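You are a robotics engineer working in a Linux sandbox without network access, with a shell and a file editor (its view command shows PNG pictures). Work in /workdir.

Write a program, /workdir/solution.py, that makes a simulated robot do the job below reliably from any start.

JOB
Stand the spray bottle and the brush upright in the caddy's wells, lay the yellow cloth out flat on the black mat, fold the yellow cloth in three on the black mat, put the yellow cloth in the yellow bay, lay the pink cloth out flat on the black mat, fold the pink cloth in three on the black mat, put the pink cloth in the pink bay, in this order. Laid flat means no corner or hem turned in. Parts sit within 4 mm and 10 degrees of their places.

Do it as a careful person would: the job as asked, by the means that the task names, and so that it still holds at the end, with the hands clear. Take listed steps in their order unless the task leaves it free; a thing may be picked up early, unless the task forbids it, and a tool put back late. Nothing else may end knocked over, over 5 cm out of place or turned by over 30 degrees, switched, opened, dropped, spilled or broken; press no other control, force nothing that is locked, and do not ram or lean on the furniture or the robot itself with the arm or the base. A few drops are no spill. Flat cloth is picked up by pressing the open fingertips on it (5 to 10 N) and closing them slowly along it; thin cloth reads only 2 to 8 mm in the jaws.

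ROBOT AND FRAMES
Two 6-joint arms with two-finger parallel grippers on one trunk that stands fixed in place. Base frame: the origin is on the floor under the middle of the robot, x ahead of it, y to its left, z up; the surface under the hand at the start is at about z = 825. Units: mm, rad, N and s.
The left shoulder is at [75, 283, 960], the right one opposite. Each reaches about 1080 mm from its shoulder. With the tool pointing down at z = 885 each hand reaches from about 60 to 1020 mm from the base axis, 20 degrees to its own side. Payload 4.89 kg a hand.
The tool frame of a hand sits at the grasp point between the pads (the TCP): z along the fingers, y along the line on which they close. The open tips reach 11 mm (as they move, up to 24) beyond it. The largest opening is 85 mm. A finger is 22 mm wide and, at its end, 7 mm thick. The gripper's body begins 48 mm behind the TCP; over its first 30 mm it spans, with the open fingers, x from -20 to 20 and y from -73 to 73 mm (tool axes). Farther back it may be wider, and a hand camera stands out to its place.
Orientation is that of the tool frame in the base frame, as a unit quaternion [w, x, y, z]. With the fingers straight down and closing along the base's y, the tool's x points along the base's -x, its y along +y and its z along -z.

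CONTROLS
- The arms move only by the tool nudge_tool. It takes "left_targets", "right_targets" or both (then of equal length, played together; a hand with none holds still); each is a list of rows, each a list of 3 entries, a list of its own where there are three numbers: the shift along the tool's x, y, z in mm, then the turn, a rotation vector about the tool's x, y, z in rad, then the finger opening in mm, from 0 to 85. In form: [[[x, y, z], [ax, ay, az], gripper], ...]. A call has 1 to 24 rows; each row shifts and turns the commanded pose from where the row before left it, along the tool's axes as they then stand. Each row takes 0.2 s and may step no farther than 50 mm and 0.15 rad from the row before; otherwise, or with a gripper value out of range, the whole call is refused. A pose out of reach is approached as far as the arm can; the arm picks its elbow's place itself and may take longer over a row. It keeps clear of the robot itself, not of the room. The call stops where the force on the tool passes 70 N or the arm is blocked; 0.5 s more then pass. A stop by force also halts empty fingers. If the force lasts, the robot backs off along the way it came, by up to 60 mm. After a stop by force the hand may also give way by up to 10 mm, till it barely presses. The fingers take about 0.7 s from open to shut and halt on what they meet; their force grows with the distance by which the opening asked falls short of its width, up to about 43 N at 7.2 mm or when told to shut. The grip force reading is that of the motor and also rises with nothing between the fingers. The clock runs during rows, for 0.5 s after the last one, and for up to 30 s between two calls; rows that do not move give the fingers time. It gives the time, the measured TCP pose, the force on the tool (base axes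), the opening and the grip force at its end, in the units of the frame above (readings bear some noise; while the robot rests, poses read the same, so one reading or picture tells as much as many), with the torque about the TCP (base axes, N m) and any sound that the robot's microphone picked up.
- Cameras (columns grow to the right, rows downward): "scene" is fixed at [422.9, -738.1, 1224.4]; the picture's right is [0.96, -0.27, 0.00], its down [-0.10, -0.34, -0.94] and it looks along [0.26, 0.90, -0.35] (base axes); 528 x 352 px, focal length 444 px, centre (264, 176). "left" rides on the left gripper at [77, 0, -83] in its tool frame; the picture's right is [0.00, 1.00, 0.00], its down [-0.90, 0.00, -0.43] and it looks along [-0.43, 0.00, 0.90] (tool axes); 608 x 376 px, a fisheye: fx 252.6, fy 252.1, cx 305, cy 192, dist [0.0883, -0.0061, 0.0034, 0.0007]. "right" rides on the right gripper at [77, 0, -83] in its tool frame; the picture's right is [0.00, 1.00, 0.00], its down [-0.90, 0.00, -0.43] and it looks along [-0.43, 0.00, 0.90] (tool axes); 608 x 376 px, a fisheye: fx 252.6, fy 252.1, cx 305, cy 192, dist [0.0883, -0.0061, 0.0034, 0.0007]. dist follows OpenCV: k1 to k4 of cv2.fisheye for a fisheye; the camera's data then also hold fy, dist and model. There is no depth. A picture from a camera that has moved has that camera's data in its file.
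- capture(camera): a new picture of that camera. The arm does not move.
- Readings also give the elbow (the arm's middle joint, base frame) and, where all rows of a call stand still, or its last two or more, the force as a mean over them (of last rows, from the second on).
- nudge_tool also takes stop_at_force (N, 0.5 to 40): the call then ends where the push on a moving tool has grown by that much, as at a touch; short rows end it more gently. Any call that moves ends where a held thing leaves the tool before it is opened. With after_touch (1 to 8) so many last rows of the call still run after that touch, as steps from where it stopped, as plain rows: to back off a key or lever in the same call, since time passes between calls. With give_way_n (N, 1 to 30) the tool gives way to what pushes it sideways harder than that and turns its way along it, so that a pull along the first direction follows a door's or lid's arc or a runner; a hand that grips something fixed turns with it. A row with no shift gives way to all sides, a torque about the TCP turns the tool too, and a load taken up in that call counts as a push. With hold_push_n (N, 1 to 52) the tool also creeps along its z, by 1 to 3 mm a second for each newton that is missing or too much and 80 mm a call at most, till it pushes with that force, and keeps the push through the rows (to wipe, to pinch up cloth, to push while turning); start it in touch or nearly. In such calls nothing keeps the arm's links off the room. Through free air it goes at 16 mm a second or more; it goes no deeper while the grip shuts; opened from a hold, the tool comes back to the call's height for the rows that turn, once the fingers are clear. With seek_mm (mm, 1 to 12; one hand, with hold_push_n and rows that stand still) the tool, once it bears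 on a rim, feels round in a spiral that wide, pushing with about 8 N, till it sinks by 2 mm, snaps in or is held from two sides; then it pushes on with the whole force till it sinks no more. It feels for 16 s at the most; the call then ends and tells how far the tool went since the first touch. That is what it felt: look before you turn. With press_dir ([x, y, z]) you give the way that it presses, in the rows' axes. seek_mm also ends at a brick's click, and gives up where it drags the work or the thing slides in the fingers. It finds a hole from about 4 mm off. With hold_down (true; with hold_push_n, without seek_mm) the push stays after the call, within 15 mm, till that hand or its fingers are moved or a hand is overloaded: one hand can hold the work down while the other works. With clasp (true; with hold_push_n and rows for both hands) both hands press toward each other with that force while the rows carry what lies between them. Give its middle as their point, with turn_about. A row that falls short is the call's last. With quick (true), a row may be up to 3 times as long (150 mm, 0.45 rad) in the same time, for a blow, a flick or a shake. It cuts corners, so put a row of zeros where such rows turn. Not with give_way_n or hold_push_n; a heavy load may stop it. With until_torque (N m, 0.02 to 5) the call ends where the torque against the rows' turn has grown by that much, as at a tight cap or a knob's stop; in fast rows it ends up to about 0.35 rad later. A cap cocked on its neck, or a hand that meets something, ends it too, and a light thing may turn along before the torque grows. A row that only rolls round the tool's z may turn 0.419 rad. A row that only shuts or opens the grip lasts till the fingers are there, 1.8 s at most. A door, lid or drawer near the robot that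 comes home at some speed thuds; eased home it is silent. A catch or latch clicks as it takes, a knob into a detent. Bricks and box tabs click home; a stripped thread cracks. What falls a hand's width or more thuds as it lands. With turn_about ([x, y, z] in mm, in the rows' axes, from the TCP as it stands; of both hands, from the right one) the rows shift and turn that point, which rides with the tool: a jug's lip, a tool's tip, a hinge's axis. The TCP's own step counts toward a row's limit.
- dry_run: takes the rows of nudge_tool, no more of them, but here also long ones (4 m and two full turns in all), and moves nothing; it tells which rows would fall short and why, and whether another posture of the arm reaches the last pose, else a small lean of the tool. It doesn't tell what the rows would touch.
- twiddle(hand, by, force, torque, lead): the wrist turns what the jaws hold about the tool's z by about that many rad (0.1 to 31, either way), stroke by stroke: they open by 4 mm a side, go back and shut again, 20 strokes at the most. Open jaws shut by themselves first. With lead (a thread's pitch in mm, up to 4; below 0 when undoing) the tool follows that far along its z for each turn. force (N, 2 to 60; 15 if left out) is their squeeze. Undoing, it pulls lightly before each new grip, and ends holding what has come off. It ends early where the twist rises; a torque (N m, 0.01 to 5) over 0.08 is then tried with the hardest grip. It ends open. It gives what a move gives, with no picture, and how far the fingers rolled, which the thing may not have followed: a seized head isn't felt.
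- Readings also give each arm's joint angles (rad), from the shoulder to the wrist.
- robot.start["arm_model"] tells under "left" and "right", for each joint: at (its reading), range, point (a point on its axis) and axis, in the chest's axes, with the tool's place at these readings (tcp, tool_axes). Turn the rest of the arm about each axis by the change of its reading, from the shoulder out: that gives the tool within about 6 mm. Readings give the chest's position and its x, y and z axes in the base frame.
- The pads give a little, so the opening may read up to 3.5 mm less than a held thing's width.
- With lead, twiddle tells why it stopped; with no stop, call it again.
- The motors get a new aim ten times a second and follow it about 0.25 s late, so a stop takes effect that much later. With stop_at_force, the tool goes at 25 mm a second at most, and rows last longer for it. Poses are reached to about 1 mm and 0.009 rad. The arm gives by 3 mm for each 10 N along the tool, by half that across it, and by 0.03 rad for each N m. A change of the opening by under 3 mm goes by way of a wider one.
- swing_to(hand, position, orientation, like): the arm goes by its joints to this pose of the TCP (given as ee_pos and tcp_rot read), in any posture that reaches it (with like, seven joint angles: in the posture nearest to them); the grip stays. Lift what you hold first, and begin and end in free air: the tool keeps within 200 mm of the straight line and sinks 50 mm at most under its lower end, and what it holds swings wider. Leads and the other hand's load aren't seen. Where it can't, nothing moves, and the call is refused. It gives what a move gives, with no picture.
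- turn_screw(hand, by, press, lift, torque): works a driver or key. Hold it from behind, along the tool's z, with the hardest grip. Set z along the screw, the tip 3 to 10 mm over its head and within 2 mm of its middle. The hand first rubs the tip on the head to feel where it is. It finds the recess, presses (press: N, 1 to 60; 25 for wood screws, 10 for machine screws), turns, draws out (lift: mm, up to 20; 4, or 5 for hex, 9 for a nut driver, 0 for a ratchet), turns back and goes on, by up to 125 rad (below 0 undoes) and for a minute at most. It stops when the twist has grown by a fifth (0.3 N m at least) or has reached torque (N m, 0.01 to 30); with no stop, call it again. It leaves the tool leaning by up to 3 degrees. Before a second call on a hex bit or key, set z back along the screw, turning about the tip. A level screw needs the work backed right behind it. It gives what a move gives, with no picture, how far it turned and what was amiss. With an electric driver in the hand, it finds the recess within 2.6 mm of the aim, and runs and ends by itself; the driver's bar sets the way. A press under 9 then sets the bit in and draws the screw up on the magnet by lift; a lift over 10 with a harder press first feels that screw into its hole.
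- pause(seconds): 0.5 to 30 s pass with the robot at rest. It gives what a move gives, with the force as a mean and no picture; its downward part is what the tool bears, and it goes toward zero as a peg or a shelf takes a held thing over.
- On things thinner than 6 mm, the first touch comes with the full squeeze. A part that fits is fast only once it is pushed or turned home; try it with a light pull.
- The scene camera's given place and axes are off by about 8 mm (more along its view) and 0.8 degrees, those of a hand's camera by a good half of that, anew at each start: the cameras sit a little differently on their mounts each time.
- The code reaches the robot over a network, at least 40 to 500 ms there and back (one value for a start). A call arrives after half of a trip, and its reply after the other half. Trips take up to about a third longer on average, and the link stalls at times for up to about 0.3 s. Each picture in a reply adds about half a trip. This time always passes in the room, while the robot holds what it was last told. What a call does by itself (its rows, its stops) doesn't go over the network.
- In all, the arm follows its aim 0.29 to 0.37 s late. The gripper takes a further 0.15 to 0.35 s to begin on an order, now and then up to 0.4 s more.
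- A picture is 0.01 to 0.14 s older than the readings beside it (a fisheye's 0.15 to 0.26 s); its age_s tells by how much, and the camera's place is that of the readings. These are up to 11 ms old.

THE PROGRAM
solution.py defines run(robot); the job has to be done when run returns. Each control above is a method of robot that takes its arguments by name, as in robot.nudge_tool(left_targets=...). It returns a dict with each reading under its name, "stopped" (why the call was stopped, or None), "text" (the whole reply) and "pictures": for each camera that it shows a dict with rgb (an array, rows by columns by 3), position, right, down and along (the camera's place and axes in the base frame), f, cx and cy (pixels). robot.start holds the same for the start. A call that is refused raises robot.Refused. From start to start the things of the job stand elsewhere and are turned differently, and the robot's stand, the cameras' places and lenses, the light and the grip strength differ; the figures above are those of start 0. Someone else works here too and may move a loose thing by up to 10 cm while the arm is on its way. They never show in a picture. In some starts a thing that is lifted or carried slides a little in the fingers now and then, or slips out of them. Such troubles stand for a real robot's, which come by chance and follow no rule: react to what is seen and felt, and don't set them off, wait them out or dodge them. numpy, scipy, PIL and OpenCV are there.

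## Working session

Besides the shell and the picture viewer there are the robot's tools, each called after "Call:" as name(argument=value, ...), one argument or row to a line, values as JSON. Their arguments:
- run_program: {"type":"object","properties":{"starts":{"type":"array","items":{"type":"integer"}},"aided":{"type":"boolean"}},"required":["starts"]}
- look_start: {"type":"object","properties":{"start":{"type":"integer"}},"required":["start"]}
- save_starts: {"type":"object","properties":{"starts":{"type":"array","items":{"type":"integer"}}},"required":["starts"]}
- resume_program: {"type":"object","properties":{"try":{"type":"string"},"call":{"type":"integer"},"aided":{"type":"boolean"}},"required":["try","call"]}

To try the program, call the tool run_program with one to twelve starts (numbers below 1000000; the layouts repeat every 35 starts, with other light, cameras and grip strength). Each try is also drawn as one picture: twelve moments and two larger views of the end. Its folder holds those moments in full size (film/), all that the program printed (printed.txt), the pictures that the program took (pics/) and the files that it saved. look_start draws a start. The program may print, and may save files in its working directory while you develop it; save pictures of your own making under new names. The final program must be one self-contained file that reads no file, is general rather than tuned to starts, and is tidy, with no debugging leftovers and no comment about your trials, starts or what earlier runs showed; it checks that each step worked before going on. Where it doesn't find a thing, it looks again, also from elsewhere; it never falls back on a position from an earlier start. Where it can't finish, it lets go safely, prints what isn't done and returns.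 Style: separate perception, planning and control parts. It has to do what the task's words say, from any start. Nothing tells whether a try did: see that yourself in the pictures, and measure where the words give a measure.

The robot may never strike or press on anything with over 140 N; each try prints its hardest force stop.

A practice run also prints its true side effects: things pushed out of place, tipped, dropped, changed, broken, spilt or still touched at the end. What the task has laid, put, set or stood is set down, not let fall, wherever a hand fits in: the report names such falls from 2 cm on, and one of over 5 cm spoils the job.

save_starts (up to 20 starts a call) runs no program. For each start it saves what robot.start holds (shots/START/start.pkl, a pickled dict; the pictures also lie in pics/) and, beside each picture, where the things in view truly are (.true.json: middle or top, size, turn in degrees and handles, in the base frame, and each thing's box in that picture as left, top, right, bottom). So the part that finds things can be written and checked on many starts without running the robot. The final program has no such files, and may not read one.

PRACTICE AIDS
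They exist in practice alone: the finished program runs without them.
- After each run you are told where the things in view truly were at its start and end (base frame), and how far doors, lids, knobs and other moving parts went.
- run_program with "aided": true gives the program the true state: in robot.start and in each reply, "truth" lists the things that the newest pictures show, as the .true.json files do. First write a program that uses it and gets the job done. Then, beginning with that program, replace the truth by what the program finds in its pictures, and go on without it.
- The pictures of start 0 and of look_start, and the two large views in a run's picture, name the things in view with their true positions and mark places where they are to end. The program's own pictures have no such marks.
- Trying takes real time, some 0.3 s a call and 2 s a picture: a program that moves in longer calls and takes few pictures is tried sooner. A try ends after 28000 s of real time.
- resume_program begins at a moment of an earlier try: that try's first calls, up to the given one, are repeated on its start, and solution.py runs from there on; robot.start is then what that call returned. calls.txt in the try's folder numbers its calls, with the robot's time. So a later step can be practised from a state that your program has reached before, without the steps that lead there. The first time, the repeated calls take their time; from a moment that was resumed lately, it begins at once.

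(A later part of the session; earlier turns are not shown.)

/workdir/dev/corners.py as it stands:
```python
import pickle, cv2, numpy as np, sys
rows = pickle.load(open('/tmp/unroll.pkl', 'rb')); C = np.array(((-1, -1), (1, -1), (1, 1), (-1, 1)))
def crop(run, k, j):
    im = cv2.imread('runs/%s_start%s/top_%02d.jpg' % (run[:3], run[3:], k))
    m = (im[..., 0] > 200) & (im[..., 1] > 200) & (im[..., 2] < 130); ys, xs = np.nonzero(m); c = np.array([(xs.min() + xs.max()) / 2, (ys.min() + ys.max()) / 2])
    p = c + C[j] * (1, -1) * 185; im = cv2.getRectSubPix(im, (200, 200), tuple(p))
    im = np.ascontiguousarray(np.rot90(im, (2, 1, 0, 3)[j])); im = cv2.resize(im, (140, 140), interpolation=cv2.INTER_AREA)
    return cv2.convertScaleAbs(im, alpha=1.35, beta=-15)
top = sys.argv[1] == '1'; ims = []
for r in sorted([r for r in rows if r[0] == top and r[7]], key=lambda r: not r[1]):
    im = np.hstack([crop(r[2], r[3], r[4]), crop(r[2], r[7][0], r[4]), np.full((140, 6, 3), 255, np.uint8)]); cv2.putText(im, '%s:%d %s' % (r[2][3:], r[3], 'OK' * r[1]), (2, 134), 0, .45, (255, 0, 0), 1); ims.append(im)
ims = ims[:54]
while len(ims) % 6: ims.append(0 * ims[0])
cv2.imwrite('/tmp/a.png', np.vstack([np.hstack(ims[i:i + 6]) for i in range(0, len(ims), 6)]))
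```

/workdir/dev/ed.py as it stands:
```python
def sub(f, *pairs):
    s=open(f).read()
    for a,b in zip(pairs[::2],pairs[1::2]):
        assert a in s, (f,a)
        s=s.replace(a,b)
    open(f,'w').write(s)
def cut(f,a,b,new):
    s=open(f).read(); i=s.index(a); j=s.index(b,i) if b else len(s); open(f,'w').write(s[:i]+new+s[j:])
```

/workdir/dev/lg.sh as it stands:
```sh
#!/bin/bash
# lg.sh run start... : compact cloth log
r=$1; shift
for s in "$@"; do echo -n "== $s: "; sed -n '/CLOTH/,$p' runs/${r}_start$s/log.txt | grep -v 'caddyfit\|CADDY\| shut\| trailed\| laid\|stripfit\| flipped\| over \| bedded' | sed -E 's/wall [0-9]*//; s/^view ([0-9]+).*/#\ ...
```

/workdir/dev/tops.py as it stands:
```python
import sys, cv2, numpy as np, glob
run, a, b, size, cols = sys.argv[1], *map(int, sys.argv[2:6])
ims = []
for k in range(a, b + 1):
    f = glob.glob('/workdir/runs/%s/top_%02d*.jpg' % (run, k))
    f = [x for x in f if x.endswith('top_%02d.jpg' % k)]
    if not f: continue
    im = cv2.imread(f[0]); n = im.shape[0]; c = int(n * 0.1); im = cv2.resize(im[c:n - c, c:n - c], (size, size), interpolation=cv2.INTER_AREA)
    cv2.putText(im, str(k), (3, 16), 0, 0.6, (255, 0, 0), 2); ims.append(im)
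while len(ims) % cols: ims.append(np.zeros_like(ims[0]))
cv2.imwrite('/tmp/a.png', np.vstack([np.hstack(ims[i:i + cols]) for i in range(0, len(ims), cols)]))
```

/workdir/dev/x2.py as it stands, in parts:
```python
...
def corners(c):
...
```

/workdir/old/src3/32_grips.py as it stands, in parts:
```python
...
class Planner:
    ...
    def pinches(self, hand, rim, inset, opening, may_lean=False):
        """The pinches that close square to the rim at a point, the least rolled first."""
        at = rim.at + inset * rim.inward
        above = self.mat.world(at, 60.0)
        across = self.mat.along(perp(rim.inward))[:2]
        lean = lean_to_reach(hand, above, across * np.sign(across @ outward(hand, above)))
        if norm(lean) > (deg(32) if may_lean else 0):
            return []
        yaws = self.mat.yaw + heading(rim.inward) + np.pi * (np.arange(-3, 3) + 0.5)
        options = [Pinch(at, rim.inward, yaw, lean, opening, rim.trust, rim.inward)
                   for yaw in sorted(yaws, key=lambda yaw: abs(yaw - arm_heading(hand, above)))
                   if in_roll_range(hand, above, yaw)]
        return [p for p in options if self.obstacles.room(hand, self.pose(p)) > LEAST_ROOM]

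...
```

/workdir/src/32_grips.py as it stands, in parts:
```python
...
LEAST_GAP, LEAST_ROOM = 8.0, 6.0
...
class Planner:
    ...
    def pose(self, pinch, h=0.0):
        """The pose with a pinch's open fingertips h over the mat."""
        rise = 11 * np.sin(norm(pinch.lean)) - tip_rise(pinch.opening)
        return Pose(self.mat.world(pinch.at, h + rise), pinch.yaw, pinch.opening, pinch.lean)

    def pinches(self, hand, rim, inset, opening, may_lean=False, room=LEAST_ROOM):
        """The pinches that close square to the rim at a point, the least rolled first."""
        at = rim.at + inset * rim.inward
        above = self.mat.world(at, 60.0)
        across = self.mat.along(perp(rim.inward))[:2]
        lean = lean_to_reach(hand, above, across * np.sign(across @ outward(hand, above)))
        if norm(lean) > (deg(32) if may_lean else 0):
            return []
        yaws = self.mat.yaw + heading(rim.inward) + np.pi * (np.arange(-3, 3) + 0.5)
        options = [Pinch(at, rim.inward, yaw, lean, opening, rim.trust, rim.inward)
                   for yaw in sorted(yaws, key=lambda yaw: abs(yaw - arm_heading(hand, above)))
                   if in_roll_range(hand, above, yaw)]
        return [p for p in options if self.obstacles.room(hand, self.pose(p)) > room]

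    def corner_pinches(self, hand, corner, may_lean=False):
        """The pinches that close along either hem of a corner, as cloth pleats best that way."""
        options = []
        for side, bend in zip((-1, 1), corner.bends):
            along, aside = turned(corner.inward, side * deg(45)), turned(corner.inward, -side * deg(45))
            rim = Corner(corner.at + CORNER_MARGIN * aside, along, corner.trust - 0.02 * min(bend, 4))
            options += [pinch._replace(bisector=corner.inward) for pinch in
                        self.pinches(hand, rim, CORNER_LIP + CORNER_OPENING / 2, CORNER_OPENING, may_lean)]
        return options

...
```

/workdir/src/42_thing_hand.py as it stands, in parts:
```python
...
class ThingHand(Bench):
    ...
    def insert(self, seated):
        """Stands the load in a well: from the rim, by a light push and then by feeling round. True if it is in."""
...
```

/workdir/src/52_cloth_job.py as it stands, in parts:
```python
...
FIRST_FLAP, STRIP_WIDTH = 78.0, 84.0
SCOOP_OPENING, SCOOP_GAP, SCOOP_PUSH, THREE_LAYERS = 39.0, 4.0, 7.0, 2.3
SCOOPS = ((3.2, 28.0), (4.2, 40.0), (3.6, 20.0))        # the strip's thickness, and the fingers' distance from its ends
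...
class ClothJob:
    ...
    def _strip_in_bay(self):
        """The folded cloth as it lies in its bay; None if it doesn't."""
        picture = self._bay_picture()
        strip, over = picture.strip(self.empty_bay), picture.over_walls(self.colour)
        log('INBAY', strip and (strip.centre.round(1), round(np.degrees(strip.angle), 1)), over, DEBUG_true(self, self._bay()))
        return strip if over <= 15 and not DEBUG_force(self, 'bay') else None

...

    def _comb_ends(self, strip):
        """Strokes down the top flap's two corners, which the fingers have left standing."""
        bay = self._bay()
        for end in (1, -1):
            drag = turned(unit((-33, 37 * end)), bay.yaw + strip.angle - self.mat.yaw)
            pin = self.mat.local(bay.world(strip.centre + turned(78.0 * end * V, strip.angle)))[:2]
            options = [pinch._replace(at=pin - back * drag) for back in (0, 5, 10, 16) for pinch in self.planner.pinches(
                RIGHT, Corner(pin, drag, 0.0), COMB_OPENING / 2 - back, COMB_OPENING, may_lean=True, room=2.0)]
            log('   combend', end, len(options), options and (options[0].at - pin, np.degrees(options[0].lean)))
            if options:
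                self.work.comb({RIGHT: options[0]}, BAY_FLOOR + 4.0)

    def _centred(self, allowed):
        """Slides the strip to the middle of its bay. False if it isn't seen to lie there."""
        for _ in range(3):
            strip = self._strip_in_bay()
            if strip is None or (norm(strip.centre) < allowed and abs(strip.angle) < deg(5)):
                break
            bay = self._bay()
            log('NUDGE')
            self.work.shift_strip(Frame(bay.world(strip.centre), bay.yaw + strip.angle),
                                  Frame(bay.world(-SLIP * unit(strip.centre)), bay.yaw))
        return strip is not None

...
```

```bash
cd /workdir; python3 - <<'E'
import sys; sys.path.insert(0,'dev')
from ed import *
cut('src/52_cloth_job.py','    def _comb_ends(self, strip):','    def _centred(self, allowed):','')
sub('src/52_cloth_job.py','''        strip = self._strip_in_bay()
        if strip:
            self._comb_ends(strip)
        if strip and self._centred(3.0):
''','''        if self._centred(3.0):
''','39.0, 4.0, 7.0, 2.3','39.0, 4.0, 10.0, 2.3')
sub('src/32_grips.py','may_lean=False, room=LEAST_ROOM):','may_lean=False):','self.pose(p)) > room]','self.pose(p)) > LEAST_ROOM]')
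E
cat dev/ed.py; grep -n "_centred" -A3 src/52_cloth_job.py | head -30
python3 - <<'E'
import re
s=open('/workdir/dev/corners.py').read()
s=s.replace("m = (im[..., 0] > 200) & (im[..., 1] > 200) & (im[..., 2] < 130); ys, xs = np.nonzero(m); c = np.array([(xs.min() + xs.max()) / 2, (ys.min() + ys.max()) / 2])",
"h = cv2.cvtColor(im, cv2.COLOR_BGR2HSV); m = (((h[..., 0] > 17) & (h[..., 0] < 35) & (h[..., 1] > 110)) | ((h[..., 0] > 150) & (h[..., 1] > 55))) & (h[..., 2] > 60); m[:240] = 0; m[840:] = 0; m[:, :240] = 0; m[:, 840:] = 0; ys, xs = np.nonzero(m); c = np.array([np.percentile(xs, [5, 95]).mean(), np.percentile(ys, [5, 95]).mean()])")
open('/workdir/dev/corners.py','w').write(s)
E
python3 dev/acts.py | cut -c1-300; python3 dev/corners.py 0
```

```text
def sub(f, *pairs):
    s=open(f).read()
    for a,b in zip(pairs[::2],pairs[1::2]):
        assert a in s, (f,a)
        s=s.replace(a,b)
    open(f,'w').write(s)
def cut(f,a,b,new):
    s=open(f).read(); i=s.index(a); j=s.index(b,i) if b else len(s); open(f,'w').write(s[:i]+new+s[j:])
229:    def _centred(self, allowed):
230-        """Slides the strip to the middle of its bay. False if it isn't seen to lie there."""
231-        for _ in range(3):
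232-            strip = self._strip_in_bay()
--
272:        if self._centred(3.0):
273-            return True
274-        self._fetch_from_caddy()
275-        return False
--
279:        if self.put and self._centred(7.0):
280-            return
281-        self.put, self.empty_bay = False, self.empty_bay or self._bay_picture()
282-        log('CLOTH', self.colour)
top False 59 16
   True 0171053:35/0 m-2 t0>-1,93; 0171066:26/1 m2 t0>3,90; 0171073:22/2 m11 t0>14,67; 0171078:20/2 m4 t20>7,75; 0181089:21/3 m6 t19>7,46; 0191121:11/0 m9 t10>14,54; 0191123:26/1 m0 t28>7,77; 0191142:32/0 m1 t0>4,95; 0201157:10/2 m5 t20>9,66; 0201159:111/0 m14 t27>37,93; 0201160:21/2 m9 t0>13,76; 02
   False 0171061:19/0 m-4 t5>-4,3; 0171061:25/2 m7 t17>10,29; 0171063:12/0 m3 t29>7,36; 0171066:23/3 m11 t7>26,44; 0171066:32/0 m-5 t27>-7,0; 0171066:34/3 m0 t17>2,41; 0171066:36/0 m-7 t0>-8,0; 0181089:18/3 m11 t11>15,3; 0181089:19/3 m15 t3>17,5; 0181095:24/0 m4 t0>14,42; 0191129:9/1 m-6 t25>-5,13; 
top True 48 13
   True 0171059:16/1 m10 t7>-8,56; 0171069:10/0 m14 t20>-4,96; 0181095:26/1 m6 t25>0,75; 0191129:29/3 m20 t21>-5,85; 0191142:22/1 m7 t11>-7,54; 0201156:10/2 m12 t17>-9,79; 0201156:41/2 m1 t24>-4,54; 0201159:52/3 m10 t16>6,52; 0201162:31/2 m2 t7>-4,61; 0201163:22/1 m13 t4>-3,69; 0201163:29/3 m14 t3>-
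   False 0171061:20/0 m-4 t3>-5,16; 0171061:27/2 m10 t29>-5,16; 0171066:21/2 m14 t1>-10,40; 0181095:27/2 m23 t6>-17,0; 0181095:28/1 m3 t6>-6,4; 0191129:25/3 m35 t28>19,0; 0191148:21/2 m7 t17>-4,42; 0201156:36/1 m18 t29>-5,0; 0201158:28/2 m12 t0>-3,0; 0201159:35/3 m23 t2>4,38; 0201159:38/3 m12 t27>3,
```

View /tmp/a.png

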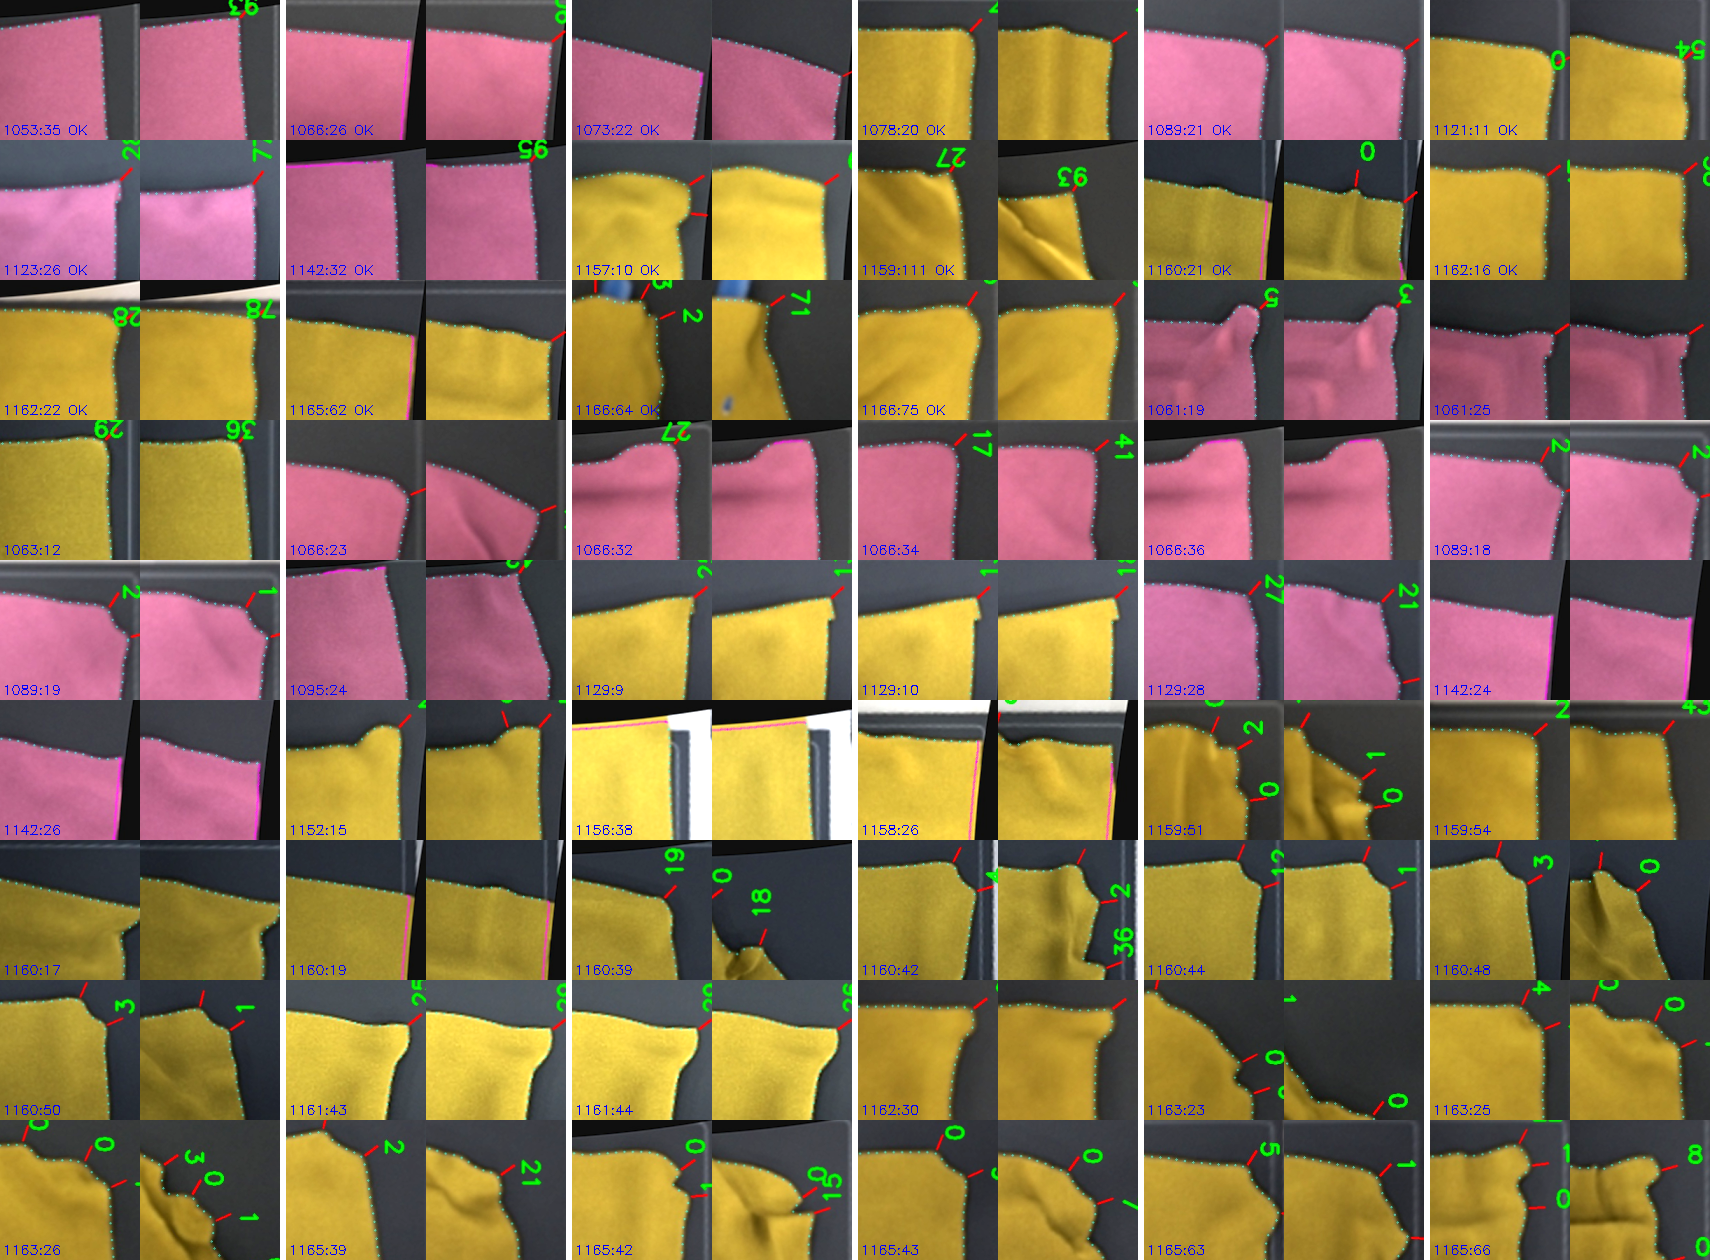

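```bash
cd /workdir; python3 dev/corners.py 1
```

```text
(no output)
```

View /tmp/a.png

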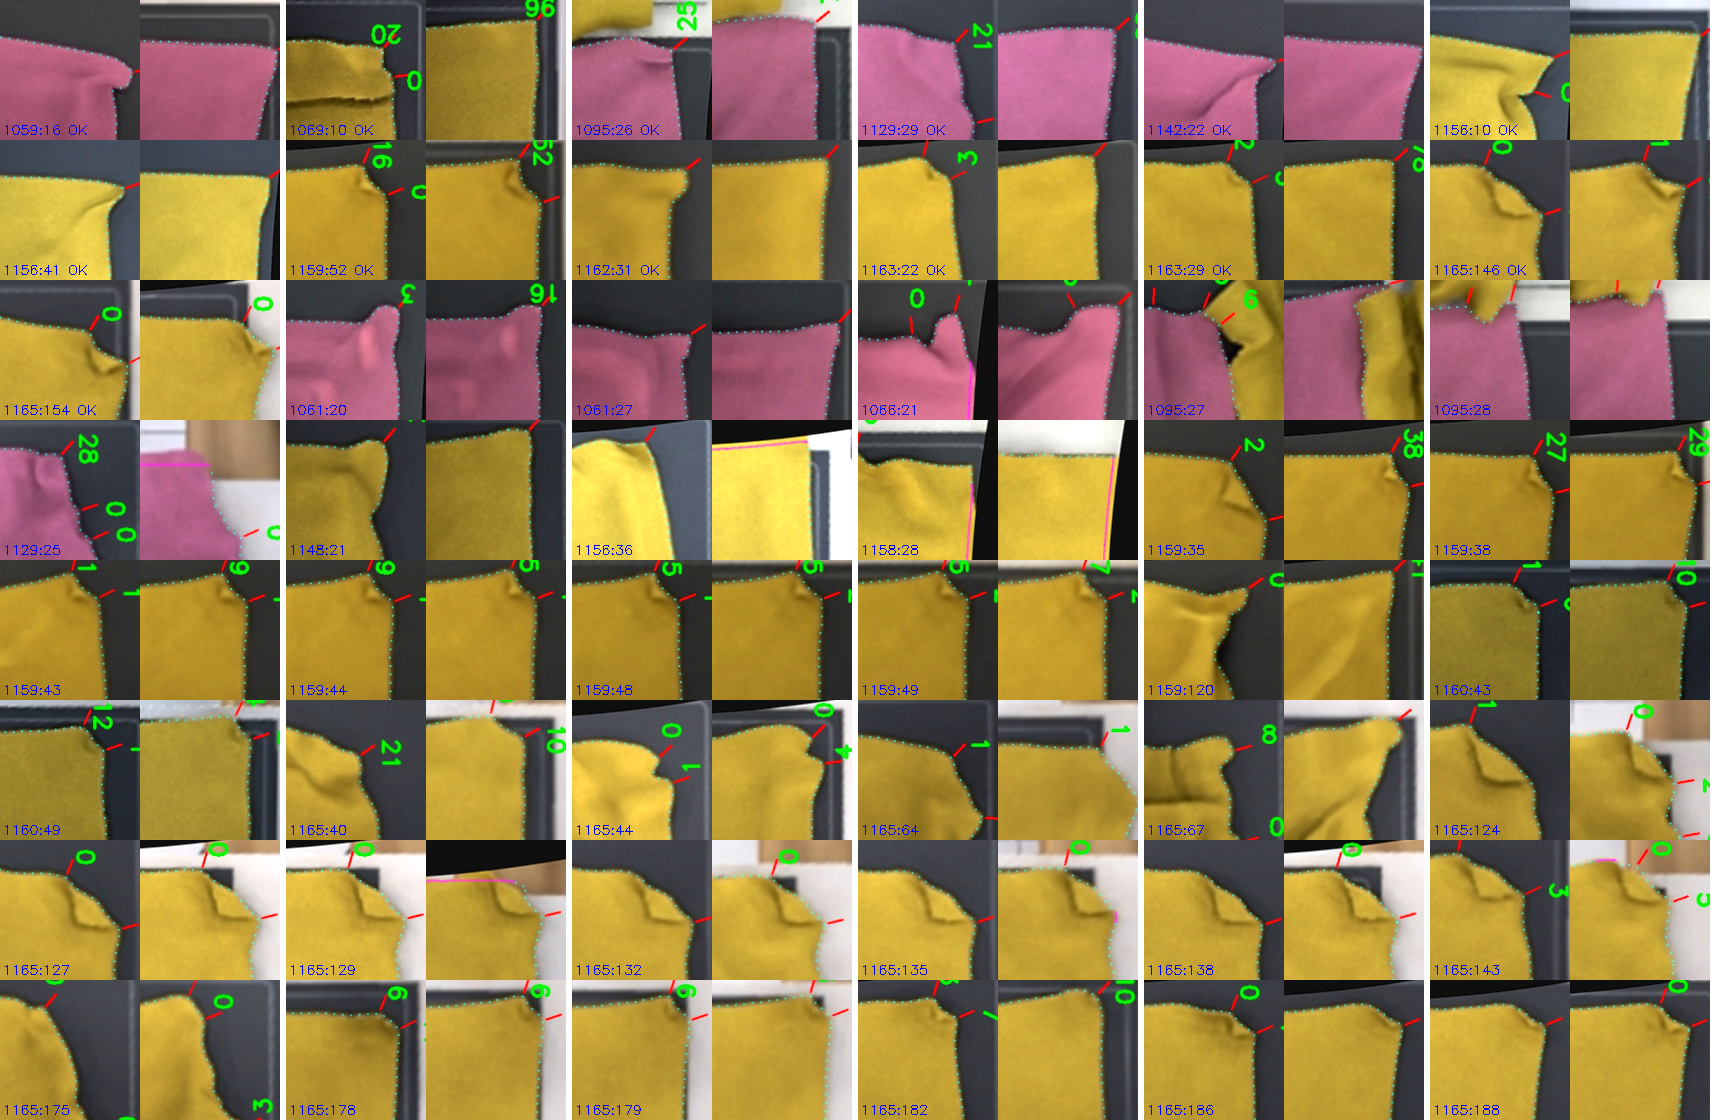

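```bash
cd /workdir; W=40 dev/lg.sh 020 1160 1163 | cut -c1-5200; python3 dev/tops.py 020_start1160 33 56 260 6; cp /tmp/a.png /tmp/b.png; python3 dev/tops.py 020_start1163 15 32 260 6
```

```text
== 1160: CLOTH yellow;#11;ONE 0.62 0.0;p 3.3 ;#12;DIAG 0.69 d 235 [-1 -0] QQ 0.0;p 2.1 ;T251;#13;SECOND 0.96 d 187 [0 1] PP 0.0;p 2.9 ;T202;#14;B[1 3 8 -8][96 92 4 69] m21.3 c321 .873 ;SL;#15;B[-4 5 -3 0][82 94 6 73] m15.3 c182 .861;HEM 0.81 [89 -86] 0.93] [-0 -1] PP;p 2.6 2.4 ;T206;#16;#17;B[3 6 7 4][10 56 0 87] m8.6 c4 .962 TRUE;UNROLL -1 -1 False;#18;#19;B[2 6 7 4][11 55 0 84] m8.3 c31 .964 TRU;UNROLL 1 1 False;#20;#21;B[2 7 9 4][60 52 0 89] m9.9 c27 .957 TRU;UNROLL 1 1 False;#22;#23;B[2 7 13 4][56 55 76 88] m13.1 c576 .942;SL;#24;#25;B[3 7 9 2][57 54 0 88] m10.5 c414 .961 T;ONE 0.88 0.0;p 1.9 ;#26;DIAG 0.73 d 268 [-1 -0] QQ 0.0;p 2.5 ;T249;#27;SECOND 0.87 d 222 [1 0] PP 0.0;p 2.6 ;T213;#28;HEM 0.87 [134 -62] 0.96] [-0 -1] PP;p 2.6 2.0 ;T209;#29;B[1 4 3 2][91 86 92 90] m3.1 c0 1.001 TR;FLAT t 1053.8 ;p 2.8 2.6 ;#30;#31;FOLDED [18.8 3.1] [169 249] 6.7 2.9 Fals;p 2.5 10.4 ;#32;FOLDED [-21.3 0.5] [81 252] 5.2 6.1 True;STRIP;p 11.6 3.4 ; hoisted 11.6 3.4 ;HANG [6 -4] TRUE [96.3 52.4 82 ] top 126;FORCED lose right;#33;ONE 0.84 0.0;p 2.1 ;#34;#35;SECOND 0.59 d 140 [-0 -1] QP 14.0;p 3.4 ;T136; !! GAP 8 t 1227.3; !! GAP 8 t 1228.8;#36;#37;B[7 36 12 4][64 20 48 90] m35.0 c212 .92;SL;#38;#39;B[0 32 7 2][82 19 27 93] m29.8 c118 .942;UNROLL 1 -1 False;#40;B[1 75 12 0][79 0 25 94] m65.2 c1650 .81;HEM 0.94 [-71 -109] 0.79] [-0 -1] PP;p 2.1 2.0 ;T209;#41;B[-2 16 4 9][93 32 97 3] m21.8 c1702 .90;SL;#42;B[5 6 6 9][94 9 97 4] m13.5 c77 .949 TRU;UNROLL 1 -1 False;#43;B[3 14 5 8][86 41 97 6] m16.3 c672 .933 ;UNROLL -1 1 True;#44;B[4 4 7 3][93 12 99 10] m8.7 c16 .955 TR;UNROLL 1 -1 False;#45;B[5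 11 6 3][93 5 99 11] m9.5 c135 .944 T;ONE 0.99 0.0;p 1.4 ;#46;#47;B[2 12 17 6][96 5 86 8] m19.9 c1030 .895;SL;#48;B[-1 16 0 10][96 5 74 8] m12.6 c36 .961 ;UNROLL 1 -1 False;#49;B[-1 38 -1 9][97 4 75 12] m28.5 c612 .92;UNROLL -1 1 True;#50;B[3 12 5 4][96 5 89 4] m9.8 c37 .982 TRU;UNROLL 1 -1 False;#51;B[2 26 5 5][94 5 88 11] m19.6 c234 .951 ;ONE 0.94 0.0;p 2.9 ;#52;DIAG 0.42 d 267 [-1 -0] QQ 0.0;p 2.4 ;T249;#53;#54;DIAG 0.86 d 264 [-1 -0] QQ 0.0;p 2.3 ;T249;#55;#56;DIAG 0.94 d 202 [-1 -0] QQ 0.0;p 2.3 ;T203;#57;#58;ONE 0.65 0.0;p 3.2 ;#59;DIAG 0.43 d 217 [-1 -0] QQ 0.0;p 3.0 ;T226;#60;#61;DIAG 0.42 d 222 [-1 -0] QQ 0.0;p 2.5 ;T236;#62;#63;#64;ONE 0.87 0.0;p 10.8 ;#65;DIAG 0.46 d 203 [-1 -0] QQ 0.0;p 2.8 ;T219;#66;#67;DIAG 0.77 d 201 [-1 -0] QQ 0.0;p 2.3 ;T197;#68;#69;#70;ONE 0.0 0.0;p 1.9 ;#71;ONE 0.85 0.0;p 2.3 ;#72;DIAG 0.84 d 272 [-1 -0] QQ 0.0;p 2.4 ;T249;#73;#74;DIAG 0.46 d 259 [-1 -0] QQ 0.0;p 2.7 ;T249;#75;#76;DIAG 0.82 d 266 [-1 -0] QQ 0.0;p 2.3 ;T248;#77;#78;ONE 0.51 0.0;p 2.4 ;#79;DIAG 0.93 d 214 [-1 -0] QQ 0.0;p 2.5 ;T226;#80;#81;DIAG 0.75 d 216 [-1 -0] QQ 0.0;p 2.2 ;T248;#82;#83;#84;ONE 0.81 0.0;p 2.5 ;#85;DIAG 0.5 d 230 [-1 -0] QQ 0.0;p 3.6 ;T240;#86;#87;#88;#89;ONE 0.84 0.0;p 0.0 ;RETRY left 0.88 1;p 2.5 ;#91;DIAG 0.81 d 227 [-1 -0] QQ 0.0;p 2.8 ;T247;#92;#93;DIAG 0.41 d 208 [-1 -0] QQ 0.0;p 2.2 ;T210;#94;#95;#96;ONE 0.66 0.0;p 2.5 ;#97;SECOND 0.94 d 188 [-1 -0] PP 0.0;p 2.9 ;T188;#98;HEM 0.69 [-99 -100] 0.9] [-0 -1] PP;p 3.5 2.9 ;T204;#99;#100;ONE 0.87 0.0;p 2.1 ;#101;DIAG 0.85 d 264 [-1 -0] QQ 0.0;p 2.0 ;T247;#102;#103;DIAG 0.65 d 254 [-1 -0] QQ 0.0;p 2.3 ;T251;#104;#105;FAILED the yellow cloth would not lie fl;PASS t 2642.3 ; inwell spray bottle [0.5 0.5] 0.73; inwell brush [-4 5.5] 0.69; inwell spray bottle [0 0.5] 0.72; inwell brush [-2 1.5] 0.69;CLOTH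 yellow;#106;ONE 0.51 0.0;p 2.9 ;#107;DIAG 0.43 d 241 [-1 -0] QQ 0.0;p 3.2 ;T250;#108;#109;#110;#111;ONE 0.35 0.0;p 1.8 ;#112;ONE 0.0 0.0;p 2.3 ;#113;ONE 0.36 0.0;p 2.0 ;#114;ONE 0.0 0.0;p 2.9 ;#115;ONE 0.68 0.0;p 3.1 ;#116;#117;#118;#119;ONE 0.0 0.0;p 5.4 ;#120;ONE 0.8 0.0;p 1.9 ;#121;DIAG 0.41 d 252 [-1 -0] QQ 0.0;p 2.8 ;T248;#122;#123;#124;DIAG 0.5 d 254 [-1 -0] QQ 0.0;p 3.5 ;T249;#125;#126;#127;ONE 0.52 0.0;p 1.8 ;#128;DIAG 0.47 d 199 [-1 -0] QQ 0.0;p 4.2 ; !! SHORT stopped in row 10 left hand: t;stopped in row 10 left hand: the held th;T228;#129;#130;ONE 0.39 0.0;p 2.6 ;#131;ONE 0.38 0.0;p 1.9 ;#132;ONE 0.34 0.0;p 2.5 ;#133;ONE 0.5 0.0;p 1.9 ;#134;DIAG 0.45 d 250 [-1 -0] QQ 0.0;p 2.9 ;T250;#135;#136;DIAG 0.62 d 238 [-1 -0] QQ 0.0;p 2.9 ;T250;#137;#138;#139;ONE 0.21 0.0;p 2.2 ;FAILED the yellow cloth would not lie fl;PASS t 3481.5 ;
== 1163: CLOTH yellow;#9;ONE 0.64 0.0;p 2.0 ;#10;#11;DIAG 0.79 d 229 [-1 -0] QQ 0.0;p 1.4 ;T248;#12;SECOND 0.98 d 191 [0 1] PP 0.0;p 1.7 ;T187;#13;#14;HEM 0.65 [-67 -53] 0.98] [-0 -1] PP;p 1.9 1.9 ;T186;#15;B[7 -5 3 2][89 70 90 69] m12.4 c91 .949 ;SL;#16;B[3 2 3 4][95 92 95 65] m3.0 c0 1.004 TR;FLAT t 529.0 ;p 3.1 2.7 ;#17;FOLDED [27 -4.2] [163 249] 1.6 11.7 Fals;p 2.4 2.5 ;#18;FOLDED [-11.5 -5.9] [81 253] 1.8 4.1 Tru;STRIP;p 7.2 2.7 ; hoisted 7.2 2.7 ;HANG [-4 -2] TRUE [94 51.1 86 ] top 135 ; strip Stripcentre=[1.5 0.5] angle=0.0 [;INBAY [1.5 0.5] 0.0 0 TRUE [-1.5 0.1 6 ];FORCED bay;FETCH [232 145];p 2.3 ;#19;ONE 0.55 0.0;p 1.8 ;#20;SECOND 0.77 d 115 [-0 -1] QP 28.0;p 3.0 ;T112;#21;HEM 0.65 [71 -0] 0.95] [0 1] PP;p 1.7 1.7 ;T166; !! GAP 10 t 728.0; !! GAP 10 t 732.2; !! GAP 9 t 739.9;#22;B[0 13 9 41][88 4 68 0] m28.9 c62 .932 T;UNROLL 1 -1 True;#23;B[5 -3 10 33][90 69 63 1] m23.1 c0 .920 ;UNROLL -1 1 False;#24;B[3 -3 9 68][87 67 62 0] m59.9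 c583 .825;HEM 0.61 [108 -98] 0.67] [1 0] PP;p 2.4 2.8 ;T199;#25;B[1 3 2 12][91 86 88 4] m8.8 c0 .997 TRU;UNROLL -1 1 False;#26;B[2 2 2 25][88 82 84 1] m17.6 c0 .983 TR;UNROLL -1 1 False;#27;B[2 2 2 61][94 87 89 0] m44.1 c836 .919 ;HEM 0.89 [109 -113] 0.86] [1 0] PP;p 2.1 2.8 ;T205;#28;#29;B[1 1 3 14][89 89 94 3] m10.4 c24 .997 T;UNROLL -1 1 True;#30;B[4 -5 6 -3][83 86 92 78] m6.3 c0 .966 T;SL;#31;B[5 -5 5 -1][89 89 90 76] m7.4 c0 .973 T;SL;#32;B[1 -3 2 0][91 85 97 73] m5.3 c0 .997 TR;FLAT t 897.2 ;p 2.6 1.2 ;#33;FOLDED [39.1 0.6] [169 249] 0.7 3.1 Fals;p 2.3 2.5 ;#34;#35;FOLDED [-2.7 -2.2] [82 255] 0.6 4.6 True;STRIP;p 7.7 2.3 ;#36;#37;AGAIN [-0.2 -5.6] [81 258] 0.1 7.7 True ;STRIP;p 7.3 3.4 ; hoisted 7.3 3.4 ;HANG [-2 4] TRUE [93.3 51.8 95 ] top 149; strip Stripcentre=[-0.07 -2 ] angle=-0.;INBAY [-0.1 -2 ] -2.0 0 TRUE [-0.4 -0.4 ; combend 1 8 [0 0] [0 0]; combend -1 5 [3.46 3.61] [0 0]; strip Stripcentre=[-8.15 6.94] angle=-0;INBAY [-8.1 6.9] -3.0 0 TRUE [-4.7 4.7 4;NUDGE; strip Stripcentre=[-1 0.5] angle=0.0 [2;INBAY [-1 0.5] 0.0 0 TRUE [-2.5 0.4 4 ] ;DONE yellow t 1049.4 ;PASS t 1053.1 ; inwell spray bottle [-1 -1] 0.61; inwell brush [-4 0] 0.72; inwell spray bottle [0 0] 0.67; inwell brush [-2.5 2 ] 0.75; strip Stripcentre=[-0.5 1 ] angle=0.0 [;INBAY [-0.5 1 ] 0.0 0 TRUE [-2.7 0.4 4 ];PASS t 1067.6 ;
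```

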